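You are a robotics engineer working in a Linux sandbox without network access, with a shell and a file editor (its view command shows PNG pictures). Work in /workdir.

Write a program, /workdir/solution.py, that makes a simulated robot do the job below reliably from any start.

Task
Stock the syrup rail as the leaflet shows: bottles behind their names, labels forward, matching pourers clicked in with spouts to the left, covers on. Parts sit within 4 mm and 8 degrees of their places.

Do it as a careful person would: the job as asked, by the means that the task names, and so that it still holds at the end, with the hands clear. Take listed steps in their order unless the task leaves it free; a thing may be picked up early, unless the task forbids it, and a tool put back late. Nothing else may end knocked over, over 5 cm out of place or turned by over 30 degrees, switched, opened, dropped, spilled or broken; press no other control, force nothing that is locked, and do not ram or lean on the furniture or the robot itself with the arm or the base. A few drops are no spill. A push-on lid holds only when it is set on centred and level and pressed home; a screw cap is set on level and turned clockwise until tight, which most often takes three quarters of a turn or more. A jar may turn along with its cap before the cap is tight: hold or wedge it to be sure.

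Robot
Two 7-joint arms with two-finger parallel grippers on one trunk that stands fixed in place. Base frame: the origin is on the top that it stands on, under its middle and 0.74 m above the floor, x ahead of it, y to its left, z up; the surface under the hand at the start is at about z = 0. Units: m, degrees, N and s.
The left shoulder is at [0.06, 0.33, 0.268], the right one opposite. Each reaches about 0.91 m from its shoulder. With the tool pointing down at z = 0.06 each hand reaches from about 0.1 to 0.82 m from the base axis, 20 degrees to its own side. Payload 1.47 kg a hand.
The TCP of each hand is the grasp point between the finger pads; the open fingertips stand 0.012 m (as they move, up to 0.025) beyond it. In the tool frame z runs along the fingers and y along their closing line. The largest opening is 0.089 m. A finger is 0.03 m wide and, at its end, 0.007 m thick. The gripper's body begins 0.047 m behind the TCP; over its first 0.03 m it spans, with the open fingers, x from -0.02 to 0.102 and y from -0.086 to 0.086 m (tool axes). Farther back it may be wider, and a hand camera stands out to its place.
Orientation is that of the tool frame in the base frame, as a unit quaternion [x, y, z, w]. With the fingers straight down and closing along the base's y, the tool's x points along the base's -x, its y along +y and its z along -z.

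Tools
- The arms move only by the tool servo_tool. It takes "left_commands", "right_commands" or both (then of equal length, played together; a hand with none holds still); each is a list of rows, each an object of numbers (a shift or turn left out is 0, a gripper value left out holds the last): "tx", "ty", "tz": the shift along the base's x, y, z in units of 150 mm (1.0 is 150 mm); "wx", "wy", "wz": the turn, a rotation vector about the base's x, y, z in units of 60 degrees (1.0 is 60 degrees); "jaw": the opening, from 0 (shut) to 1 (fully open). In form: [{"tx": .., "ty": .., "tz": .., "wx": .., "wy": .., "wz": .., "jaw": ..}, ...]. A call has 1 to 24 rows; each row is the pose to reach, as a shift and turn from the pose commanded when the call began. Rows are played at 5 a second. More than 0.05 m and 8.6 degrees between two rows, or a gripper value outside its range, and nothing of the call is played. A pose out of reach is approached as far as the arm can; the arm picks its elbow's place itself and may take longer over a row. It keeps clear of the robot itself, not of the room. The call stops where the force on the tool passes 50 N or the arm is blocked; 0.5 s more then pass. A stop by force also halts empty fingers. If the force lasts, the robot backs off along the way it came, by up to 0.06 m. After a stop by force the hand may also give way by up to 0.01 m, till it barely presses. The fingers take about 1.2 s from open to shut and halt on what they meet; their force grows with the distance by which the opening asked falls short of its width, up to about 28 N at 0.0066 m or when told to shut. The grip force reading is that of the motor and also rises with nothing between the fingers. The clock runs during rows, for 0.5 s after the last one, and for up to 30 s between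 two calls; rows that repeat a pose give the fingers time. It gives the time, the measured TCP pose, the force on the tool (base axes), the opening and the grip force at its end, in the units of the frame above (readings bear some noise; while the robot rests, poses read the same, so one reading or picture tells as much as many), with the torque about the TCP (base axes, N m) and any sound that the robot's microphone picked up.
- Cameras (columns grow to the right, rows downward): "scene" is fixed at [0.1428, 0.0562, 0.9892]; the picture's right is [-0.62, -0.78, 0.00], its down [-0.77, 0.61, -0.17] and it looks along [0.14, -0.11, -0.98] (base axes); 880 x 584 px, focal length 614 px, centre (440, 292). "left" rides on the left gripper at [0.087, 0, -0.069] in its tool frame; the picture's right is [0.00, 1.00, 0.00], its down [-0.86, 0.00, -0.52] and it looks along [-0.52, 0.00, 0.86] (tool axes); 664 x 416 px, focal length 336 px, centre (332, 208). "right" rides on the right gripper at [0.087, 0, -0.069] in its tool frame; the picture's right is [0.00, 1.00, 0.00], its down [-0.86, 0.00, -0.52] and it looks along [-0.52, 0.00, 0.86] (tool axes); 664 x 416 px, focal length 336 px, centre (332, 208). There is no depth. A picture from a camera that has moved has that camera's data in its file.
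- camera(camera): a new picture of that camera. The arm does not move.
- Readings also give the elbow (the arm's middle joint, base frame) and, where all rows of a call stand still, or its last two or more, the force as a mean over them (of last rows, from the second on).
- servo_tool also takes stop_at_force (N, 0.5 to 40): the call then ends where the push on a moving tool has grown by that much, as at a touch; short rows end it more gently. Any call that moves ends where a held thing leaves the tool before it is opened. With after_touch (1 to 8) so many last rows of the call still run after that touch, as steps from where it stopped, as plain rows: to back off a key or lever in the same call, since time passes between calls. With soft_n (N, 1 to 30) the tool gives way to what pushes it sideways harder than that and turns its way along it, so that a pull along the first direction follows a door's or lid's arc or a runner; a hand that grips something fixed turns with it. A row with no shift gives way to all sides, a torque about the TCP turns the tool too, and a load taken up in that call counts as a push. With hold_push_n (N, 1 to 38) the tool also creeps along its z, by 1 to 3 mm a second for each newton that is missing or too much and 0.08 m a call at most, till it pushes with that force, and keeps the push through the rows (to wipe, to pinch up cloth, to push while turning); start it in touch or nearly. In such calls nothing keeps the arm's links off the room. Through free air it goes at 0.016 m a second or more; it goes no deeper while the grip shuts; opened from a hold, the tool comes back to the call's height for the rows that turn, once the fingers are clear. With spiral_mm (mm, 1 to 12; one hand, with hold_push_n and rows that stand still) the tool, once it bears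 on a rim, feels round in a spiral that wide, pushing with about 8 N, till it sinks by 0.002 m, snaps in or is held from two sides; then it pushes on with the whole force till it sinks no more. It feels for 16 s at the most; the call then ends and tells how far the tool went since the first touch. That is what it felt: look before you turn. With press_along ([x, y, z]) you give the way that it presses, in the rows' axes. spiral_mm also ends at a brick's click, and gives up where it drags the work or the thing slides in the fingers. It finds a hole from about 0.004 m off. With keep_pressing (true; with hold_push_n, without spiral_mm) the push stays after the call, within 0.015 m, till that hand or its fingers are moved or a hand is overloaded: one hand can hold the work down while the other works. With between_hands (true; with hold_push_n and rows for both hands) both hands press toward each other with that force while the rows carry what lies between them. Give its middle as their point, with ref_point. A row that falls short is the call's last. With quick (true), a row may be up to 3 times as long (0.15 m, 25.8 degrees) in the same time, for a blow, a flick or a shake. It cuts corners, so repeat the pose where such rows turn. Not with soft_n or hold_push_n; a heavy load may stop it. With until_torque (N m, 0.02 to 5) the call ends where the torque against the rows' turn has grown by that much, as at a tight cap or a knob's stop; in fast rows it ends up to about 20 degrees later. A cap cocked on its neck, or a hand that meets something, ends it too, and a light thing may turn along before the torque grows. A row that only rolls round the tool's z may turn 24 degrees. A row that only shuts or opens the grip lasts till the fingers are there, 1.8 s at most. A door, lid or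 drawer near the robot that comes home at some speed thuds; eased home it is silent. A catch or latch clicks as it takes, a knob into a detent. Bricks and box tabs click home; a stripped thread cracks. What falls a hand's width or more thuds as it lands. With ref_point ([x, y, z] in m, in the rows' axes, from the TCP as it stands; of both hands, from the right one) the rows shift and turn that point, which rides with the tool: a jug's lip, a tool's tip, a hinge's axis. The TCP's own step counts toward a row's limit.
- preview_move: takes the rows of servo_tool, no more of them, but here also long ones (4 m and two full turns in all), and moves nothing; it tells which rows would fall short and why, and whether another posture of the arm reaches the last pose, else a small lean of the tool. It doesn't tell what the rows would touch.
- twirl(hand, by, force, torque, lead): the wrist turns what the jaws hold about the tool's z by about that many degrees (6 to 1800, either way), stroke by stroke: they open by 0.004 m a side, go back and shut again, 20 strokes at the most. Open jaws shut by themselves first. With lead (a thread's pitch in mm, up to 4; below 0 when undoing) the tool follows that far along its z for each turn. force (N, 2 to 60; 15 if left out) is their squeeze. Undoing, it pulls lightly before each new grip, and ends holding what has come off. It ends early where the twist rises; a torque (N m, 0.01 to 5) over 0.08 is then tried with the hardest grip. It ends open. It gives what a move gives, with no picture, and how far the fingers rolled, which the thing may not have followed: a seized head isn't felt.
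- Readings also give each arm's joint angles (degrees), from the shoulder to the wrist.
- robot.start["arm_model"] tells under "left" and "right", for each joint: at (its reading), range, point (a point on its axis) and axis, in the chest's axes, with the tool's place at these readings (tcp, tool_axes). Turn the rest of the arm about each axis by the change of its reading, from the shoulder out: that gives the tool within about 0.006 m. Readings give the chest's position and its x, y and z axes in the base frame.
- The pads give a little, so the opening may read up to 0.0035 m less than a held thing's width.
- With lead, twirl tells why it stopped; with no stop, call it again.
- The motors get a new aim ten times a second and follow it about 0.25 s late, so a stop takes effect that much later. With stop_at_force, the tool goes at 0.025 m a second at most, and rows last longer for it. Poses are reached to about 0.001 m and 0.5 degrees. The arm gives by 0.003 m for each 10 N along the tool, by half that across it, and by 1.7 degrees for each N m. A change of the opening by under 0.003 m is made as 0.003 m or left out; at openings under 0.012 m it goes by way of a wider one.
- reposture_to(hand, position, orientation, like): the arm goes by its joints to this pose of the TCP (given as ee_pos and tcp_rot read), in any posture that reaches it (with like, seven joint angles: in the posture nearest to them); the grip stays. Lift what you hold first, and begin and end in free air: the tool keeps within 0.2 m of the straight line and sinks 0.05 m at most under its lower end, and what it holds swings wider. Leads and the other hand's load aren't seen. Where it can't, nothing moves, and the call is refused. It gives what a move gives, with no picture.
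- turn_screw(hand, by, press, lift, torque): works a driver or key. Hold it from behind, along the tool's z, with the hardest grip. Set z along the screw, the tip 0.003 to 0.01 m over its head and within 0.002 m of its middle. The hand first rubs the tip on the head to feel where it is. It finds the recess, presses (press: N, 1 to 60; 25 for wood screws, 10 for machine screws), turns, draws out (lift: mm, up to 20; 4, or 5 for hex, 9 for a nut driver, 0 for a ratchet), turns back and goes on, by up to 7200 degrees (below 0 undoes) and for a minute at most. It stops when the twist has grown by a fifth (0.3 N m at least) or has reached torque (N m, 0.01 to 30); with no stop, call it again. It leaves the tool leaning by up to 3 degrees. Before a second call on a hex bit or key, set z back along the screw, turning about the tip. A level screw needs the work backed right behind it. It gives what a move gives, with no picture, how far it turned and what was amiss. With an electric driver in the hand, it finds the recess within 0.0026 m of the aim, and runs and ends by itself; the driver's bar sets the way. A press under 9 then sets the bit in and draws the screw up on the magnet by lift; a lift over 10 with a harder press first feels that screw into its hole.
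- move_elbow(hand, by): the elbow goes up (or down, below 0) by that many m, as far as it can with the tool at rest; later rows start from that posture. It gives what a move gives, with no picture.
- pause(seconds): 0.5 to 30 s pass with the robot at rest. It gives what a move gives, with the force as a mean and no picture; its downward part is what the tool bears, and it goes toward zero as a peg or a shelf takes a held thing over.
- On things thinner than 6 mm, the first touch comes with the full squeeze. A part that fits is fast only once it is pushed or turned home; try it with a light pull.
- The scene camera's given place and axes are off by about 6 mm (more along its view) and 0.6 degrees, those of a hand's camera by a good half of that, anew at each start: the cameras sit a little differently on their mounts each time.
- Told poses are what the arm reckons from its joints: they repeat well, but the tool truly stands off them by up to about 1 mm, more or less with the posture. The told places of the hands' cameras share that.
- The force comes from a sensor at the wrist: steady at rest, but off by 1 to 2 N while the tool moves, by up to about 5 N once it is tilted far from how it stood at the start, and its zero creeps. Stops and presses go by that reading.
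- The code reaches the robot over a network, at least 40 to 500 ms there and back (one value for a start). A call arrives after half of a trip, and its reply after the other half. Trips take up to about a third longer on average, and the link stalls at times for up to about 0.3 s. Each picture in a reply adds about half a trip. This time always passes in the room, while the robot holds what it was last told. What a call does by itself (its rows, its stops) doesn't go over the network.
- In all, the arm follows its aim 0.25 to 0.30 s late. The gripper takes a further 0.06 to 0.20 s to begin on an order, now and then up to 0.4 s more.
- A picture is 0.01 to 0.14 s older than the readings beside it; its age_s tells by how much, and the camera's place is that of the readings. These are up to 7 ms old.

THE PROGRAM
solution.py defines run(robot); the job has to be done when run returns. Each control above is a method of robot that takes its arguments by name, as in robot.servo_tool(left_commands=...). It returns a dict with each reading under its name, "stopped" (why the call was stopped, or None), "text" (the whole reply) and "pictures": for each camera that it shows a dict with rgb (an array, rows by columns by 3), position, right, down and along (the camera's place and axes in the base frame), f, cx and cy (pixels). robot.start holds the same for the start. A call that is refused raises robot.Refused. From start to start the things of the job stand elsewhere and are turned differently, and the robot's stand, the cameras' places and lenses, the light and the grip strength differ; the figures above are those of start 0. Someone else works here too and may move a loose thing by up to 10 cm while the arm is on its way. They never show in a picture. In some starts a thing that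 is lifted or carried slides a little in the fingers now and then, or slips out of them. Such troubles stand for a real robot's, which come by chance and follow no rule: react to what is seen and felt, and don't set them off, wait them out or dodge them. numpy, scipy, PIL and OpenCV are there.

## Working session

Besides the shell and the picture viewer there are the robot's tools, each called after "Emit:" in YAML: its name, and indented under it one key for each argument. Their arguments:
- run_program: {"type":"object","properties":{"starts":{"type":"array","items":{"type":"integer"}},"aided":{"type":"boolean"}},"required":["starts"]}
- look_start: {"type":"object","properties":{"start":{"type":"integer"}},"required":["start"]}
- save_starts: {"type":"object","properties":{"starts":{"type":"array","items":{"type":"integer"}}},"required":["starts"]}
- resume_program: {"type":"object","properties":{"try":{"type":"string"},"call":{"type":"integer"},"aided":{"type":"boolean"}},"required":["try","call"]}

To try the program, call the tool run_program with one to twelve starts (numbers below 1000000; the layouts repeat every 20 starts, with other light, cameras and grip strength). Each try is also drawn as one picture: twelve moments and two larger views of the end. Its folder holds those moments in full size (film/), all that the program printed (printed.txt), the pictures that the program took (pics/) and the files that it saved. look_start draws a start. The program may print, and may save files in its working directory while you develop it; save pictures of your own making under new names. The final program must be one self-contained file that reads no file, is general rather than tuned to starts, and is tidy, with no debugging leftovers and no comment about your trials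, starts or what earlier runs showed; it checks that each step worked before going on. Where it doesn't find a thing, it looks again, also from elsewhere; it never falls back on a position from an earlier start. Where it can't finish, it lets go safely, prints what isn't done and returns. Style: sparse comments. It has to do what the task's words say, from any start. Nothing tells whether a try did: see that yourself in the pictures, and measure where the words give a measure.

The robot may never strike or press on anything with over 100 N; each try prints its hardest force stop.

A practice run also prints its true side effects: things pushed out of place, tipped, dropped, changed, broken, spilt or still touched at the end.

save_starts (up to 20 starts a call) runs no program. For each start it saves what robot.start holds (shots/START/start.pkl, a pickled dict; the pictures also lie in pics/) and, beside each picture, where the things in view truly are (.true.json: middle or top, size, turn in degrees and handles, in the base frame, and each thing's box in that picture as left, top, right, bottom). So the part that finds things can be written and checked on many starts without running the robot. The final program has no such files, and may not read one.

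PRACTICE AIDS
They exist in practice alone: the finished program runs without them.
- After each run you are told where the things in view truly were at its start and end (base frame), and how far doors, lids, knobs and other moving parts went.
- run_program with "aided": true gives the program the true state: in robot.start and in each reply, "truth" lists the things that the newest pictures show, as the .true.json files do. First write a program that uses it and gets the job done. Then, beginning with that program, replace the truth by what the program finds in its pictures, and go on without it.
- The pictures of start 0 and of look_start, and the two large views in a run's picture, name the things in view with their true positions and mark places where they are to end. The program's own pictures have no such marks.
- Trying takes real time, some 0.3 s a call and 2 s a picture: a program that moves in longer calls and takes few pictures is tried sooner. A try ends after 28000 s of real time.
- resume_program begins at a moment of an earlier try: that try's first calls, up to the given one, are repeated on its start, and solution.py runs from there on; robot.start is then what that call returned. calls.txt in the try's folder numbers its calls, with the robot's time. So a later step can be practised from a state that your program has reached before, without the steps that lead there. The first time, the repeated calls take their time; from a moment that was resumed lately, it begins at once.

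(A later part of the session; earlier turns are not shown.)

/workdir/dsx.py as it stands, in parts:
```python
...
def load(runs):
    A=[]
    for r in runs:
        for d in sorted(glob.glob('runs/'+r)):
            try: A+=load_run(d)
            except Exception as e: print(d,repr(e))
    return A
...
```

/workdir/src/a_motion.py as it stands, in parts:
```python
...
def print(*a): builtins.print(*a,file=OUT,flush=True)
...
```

View /workdir/runs/042_start1001/film.png

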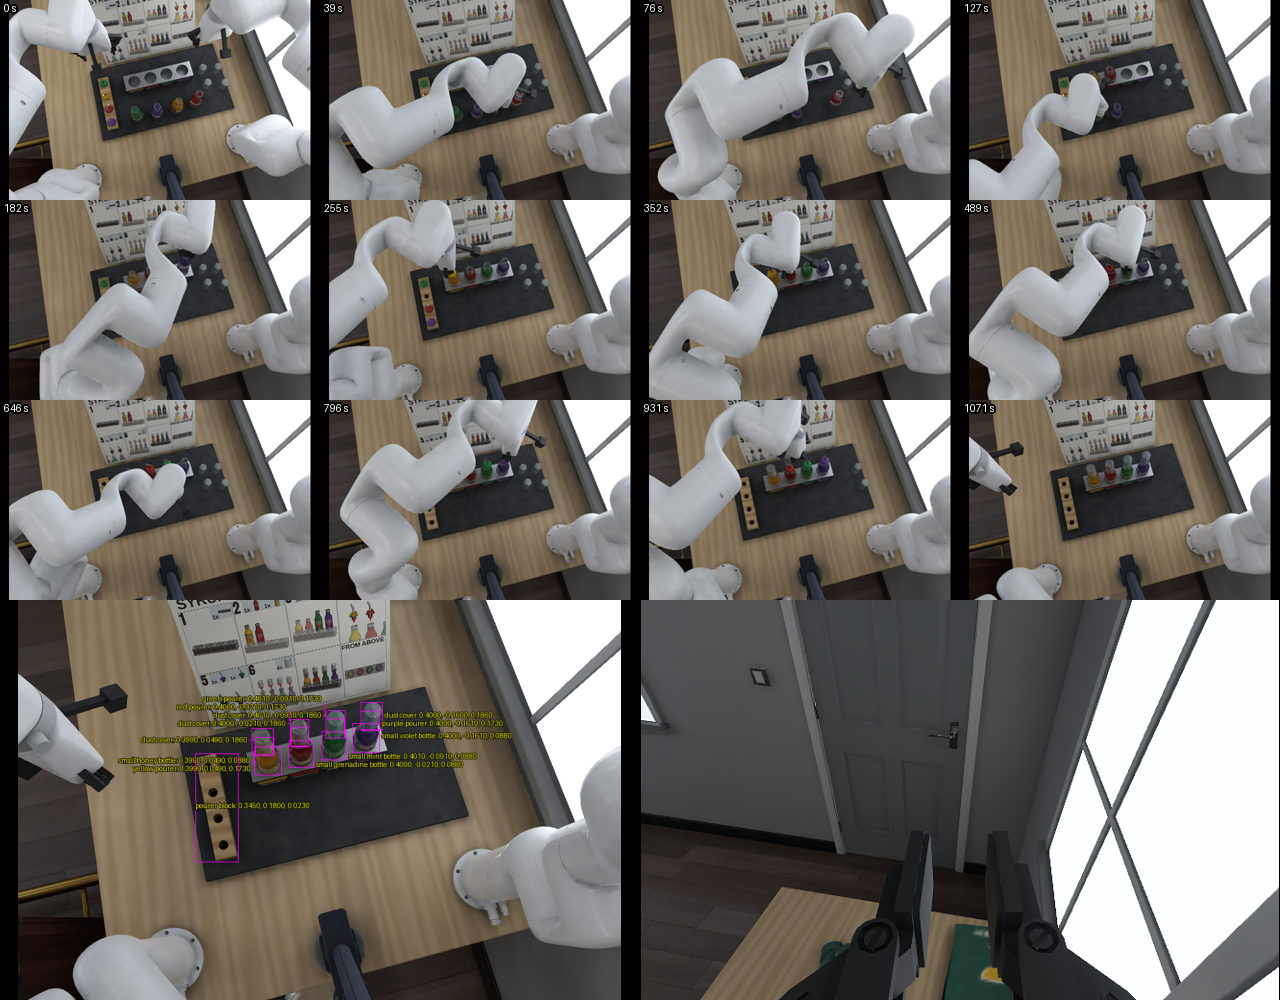

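View /workdir/runs/042_start1008/film.png

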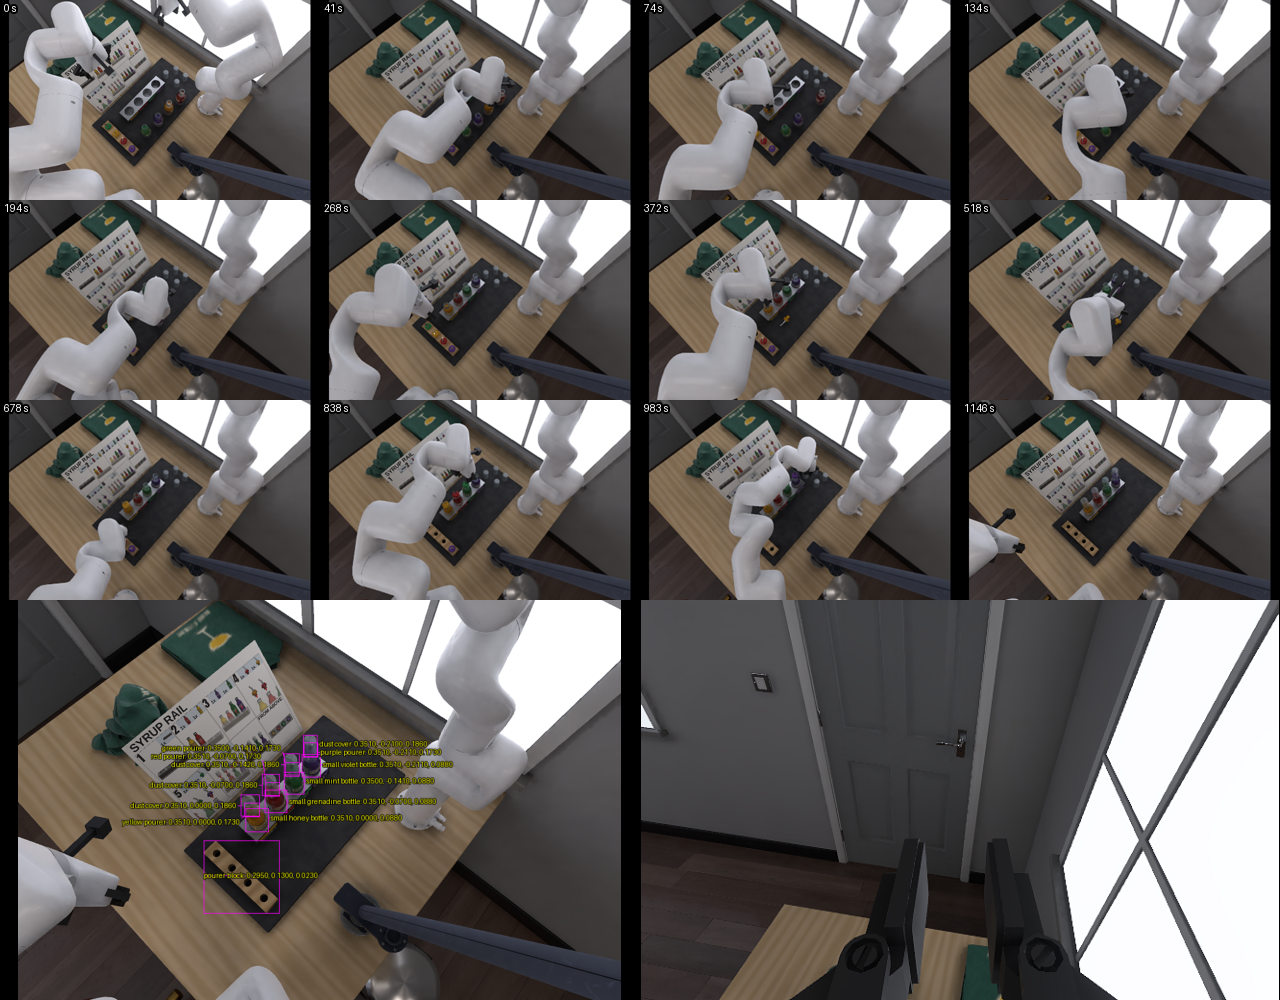

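```bash
cd /workdir && cat > sheet.py <<'E'
import sys,glob,json
from PIL import Image, ImageDraw
def sheet(run,a,b,out):
    fs=sorted(f for f in glob.glob(f'runs/{run}/pics/*_left.png'))[a:b]
    W,H,C=266,166,7
    im=Image.new('RGB',(W*C,H*((len(fs)+C-1)//C)))
    for i,f in enumerate(fs):
        t=Image.open(f).convert('RGB').resize((W,H)); ImageDraw.Draw(t).text((3,3),f'{a+i} {f.split("/")[-1][:3]}',fill=(255,255,0)); im.paste(t,(W*(i%C),H*(i//C)))
    im.save(out)
sheet('042_start1001',66,122,'v/s1001.png'); sheet('042_start1008',36,85,'v/s1008.png'); sheet('042_start1005',81,116,'v/s1005.png')
E
python3 sheet.py; python3 - <<'E'
import glob,json,numpy as np
for d in sorted(glob.glob('/workdir/runs/042_start*')):
    P=[json.load(open(f)) for f in sorted(glob.glob(d+'/pics/*_left.json'))]
    s=''
    for p in P:
        z=p['position'][2]
        s+= 'S' if z>0.375 else 'c' if z>0.325 else 'r' if z>0.27 else 'b' if z>0.2 else 'l' if z>0.15 else '_'
    print(d[-4:],s)
E
```

```text
1000 cSccSSbbbrrrSbbbrrrSbbbrrrSbbbrrrSbb_rccbccbccSbb_rccbccbccSbb_rccbccbccSbb_rccbccSll_ccSll_ccSll_ccSbb_cc
1001 cSccSSbbbrrrSbbbrrrSbbbrrrSbbbrrrSbb_rccbccbccSbb_rccbccbccSbb_rccbccbccbccSbb_cSllSllSbb_cSllSllSbb_rccbccbccbccSll_ccSll_ccSbl_cccSllll_ccSblll_cc
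1002 SSccSSbbbrrrSbbbrrrSbbbrrrSbbbrrrSbb_rccbccSbb_rccbccbccSbb_rccbccbccbccSbb_rccbccbccSll_ccSll_ccSbblScSbb_cc
1003 SSccSSbbbrrrSbbbbrrrSbbbrrrSbbbrrrSbb_rccbccbccSbb_rccbccbccSbb_rccbccbccbccSbb_rccbccSll_ccSll_ccSbblccSbb_cc
1004 cSccSSbbbrrrSbbbrrrbrrSbbbrrrSbbbrrrSbb_rccbccSbb_rccbccbccSbb_rccbccbccbccSbb_rccbccSll_ccSll_ccSbblScSSSbb_cc
1005 SSccSSbbbrrrSbbbrrrSbbbrrrSbbbbrrrSbb_rccbccSbb_rccbccbccbccbccSbb_rccbccbccSbb_rccbccSll_ccSll_ccSbblccSbbSSbblcc
1006 SSccSSbbbrrrSbbbrrrSbbbrrrSbbbrrrSbb_rccbccbccSbb_rccbccbccbccSbb_rccbccbccSbb_rccbccSll_ccSbblccSll_ccSbb_cc
1007 SSccSSbbbrrrSbbbrrrSbbbrrrSbbbrrrSbb_rccbccSbb_rccbccbccbccSbb_rccbccbccbccSbb_rccbccSll_ccSbblScSll_ccSSbb_cc
1008 SSccSSbbbrrrSbbbrrrSbbbrrrSbbbrSbbbrrrbrrSbb_lcSbcSllcSllcSllSllllSllSllbb_rccbccSbb_rccbccbccSbb_rccbccbccbccSbb_rccbccSll_ccSbblccSll_ccSbb_cc
1009 SSccSSbbbrrrSbbbrrrSbbbrrrSbbbrrrSbb_rccbccbccSbb_rccbccbccSbb_rccbccbccSbb_rccbccSll_ccSbb_ccSll_ccSlb_cc
1010 SSccSSbbbrrrbrrSbbbrrrSbbbrrrSbbbrrrSbb_rccbccSbb_rccbccbccSbb_rccbccbccSbb_rccbccSll_ccSll_ccSbblScSSbb_ccc
1011 SSccSSbbbrrrSbbbrrrSbbbrrrSbbbrrrSbb_rccbccSbb_rccbccbccSbb_rccbccbccSbb_rccbccSll_ccSll_ccSbblScSSbb_cc
```

View /workdir/v/s1001.png

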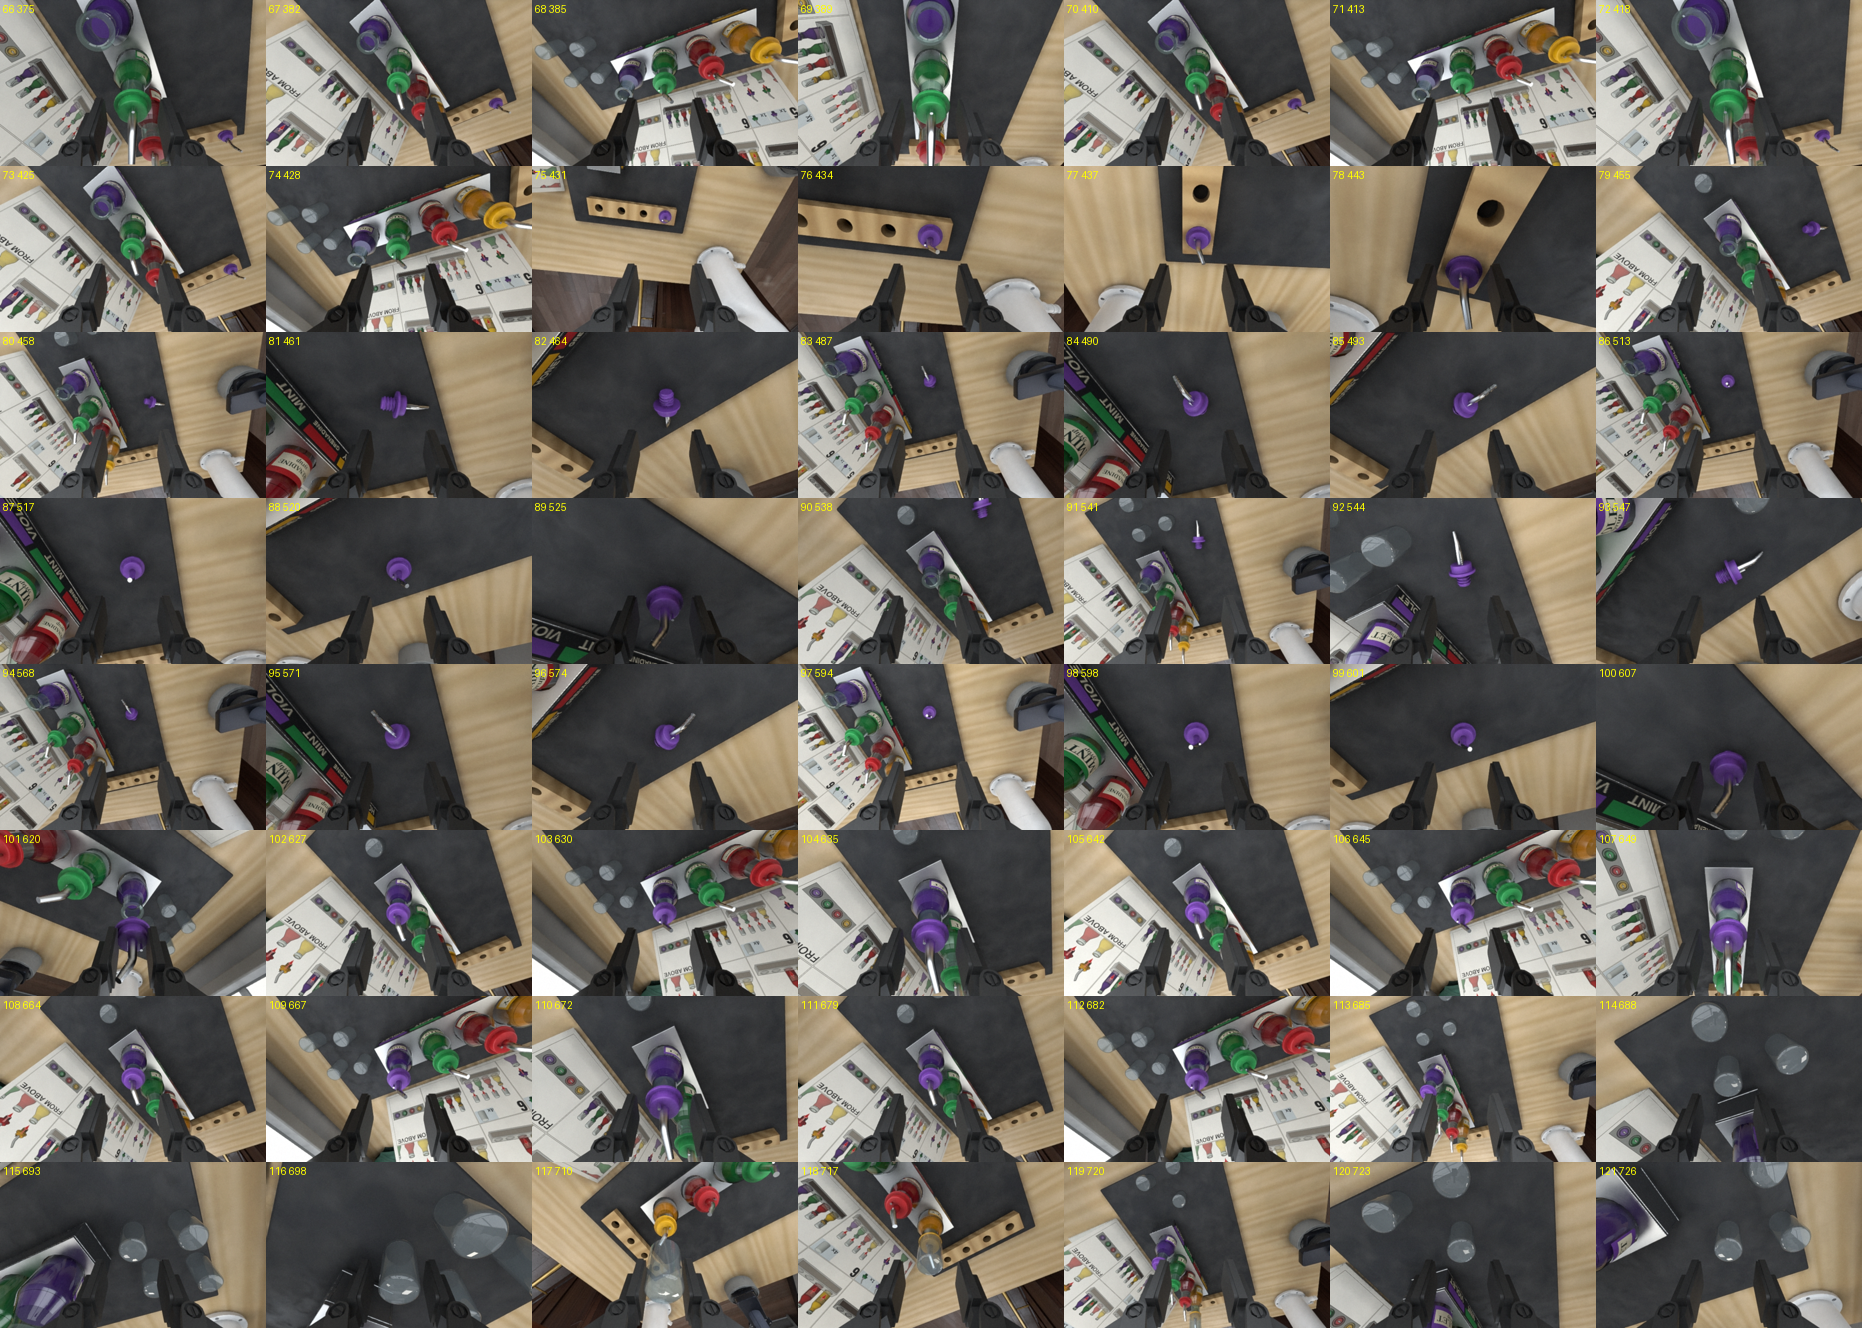

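View /workdir/v/s1008.png

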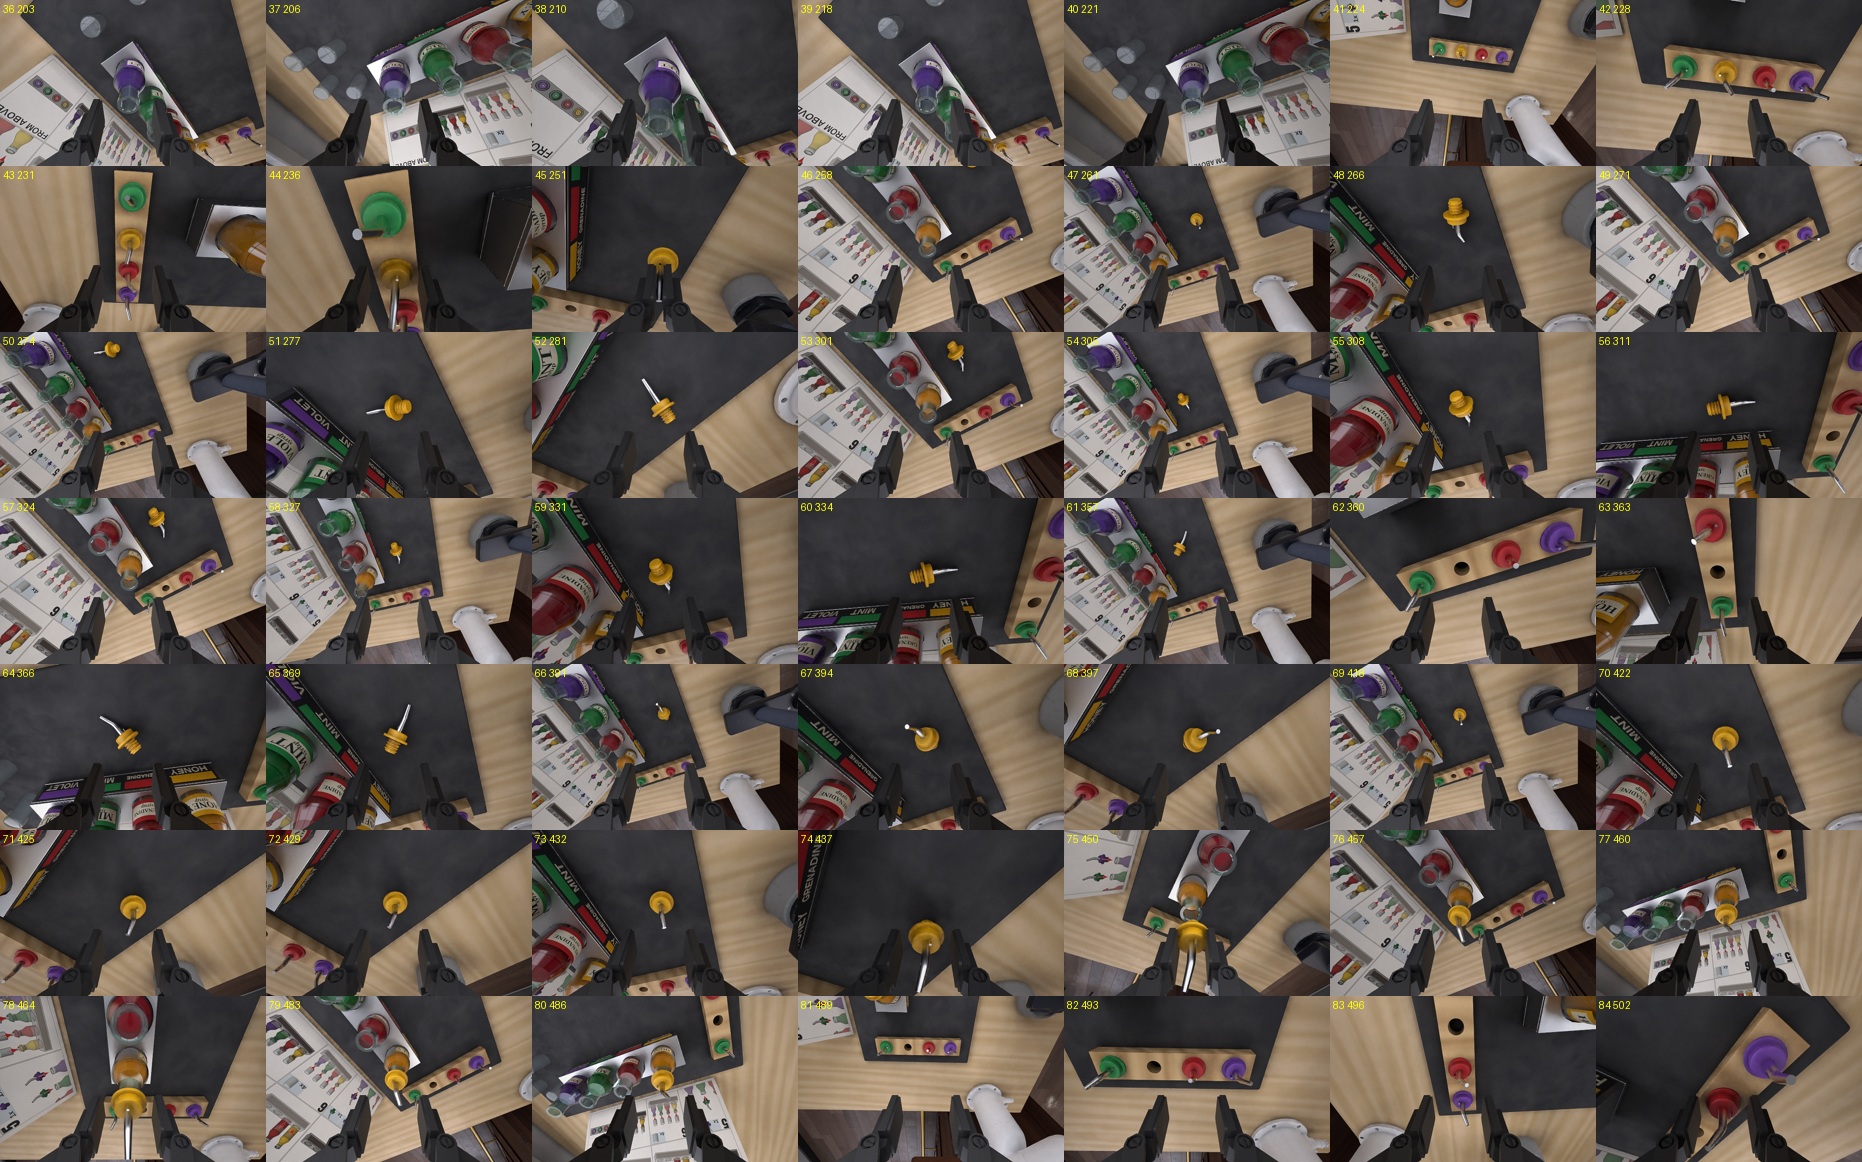

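View /workdir/v/s1005.png

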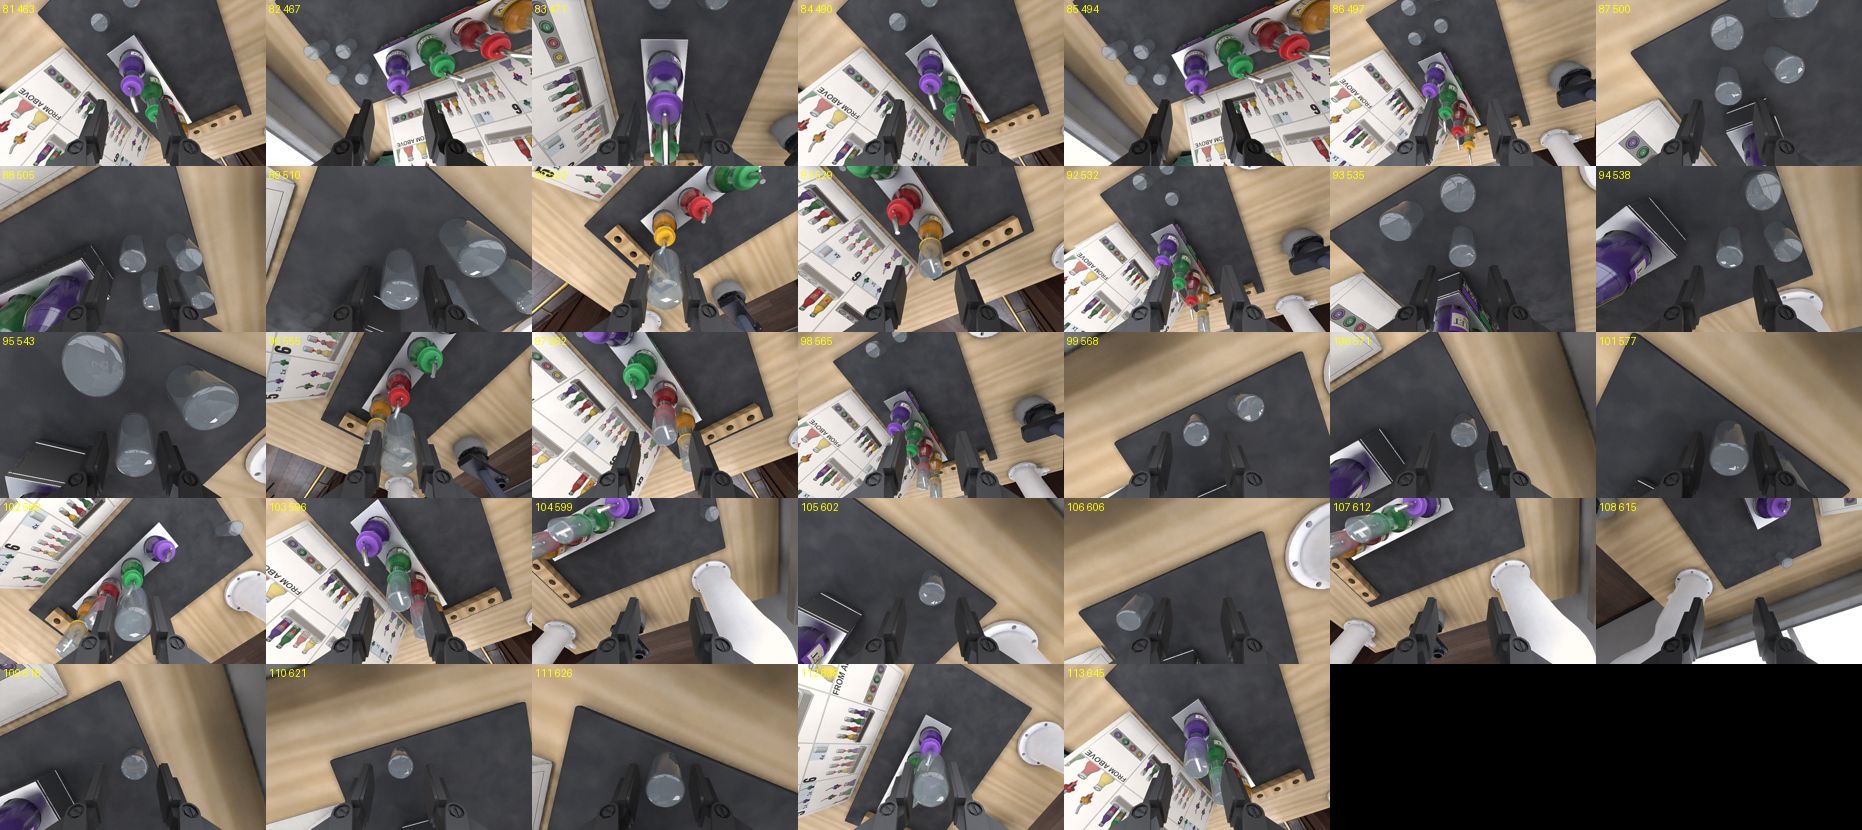

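```bash
cd /workdir && sed -i '$d' sheet.py && cat >> sheet.py <<'E'
sheet('042_start1001',125,148,'v/s1001.png'); sheet('042_start1008',25,39,'v/s1008.png')
E
python3 sheet.py
```

```text
(no output)
```

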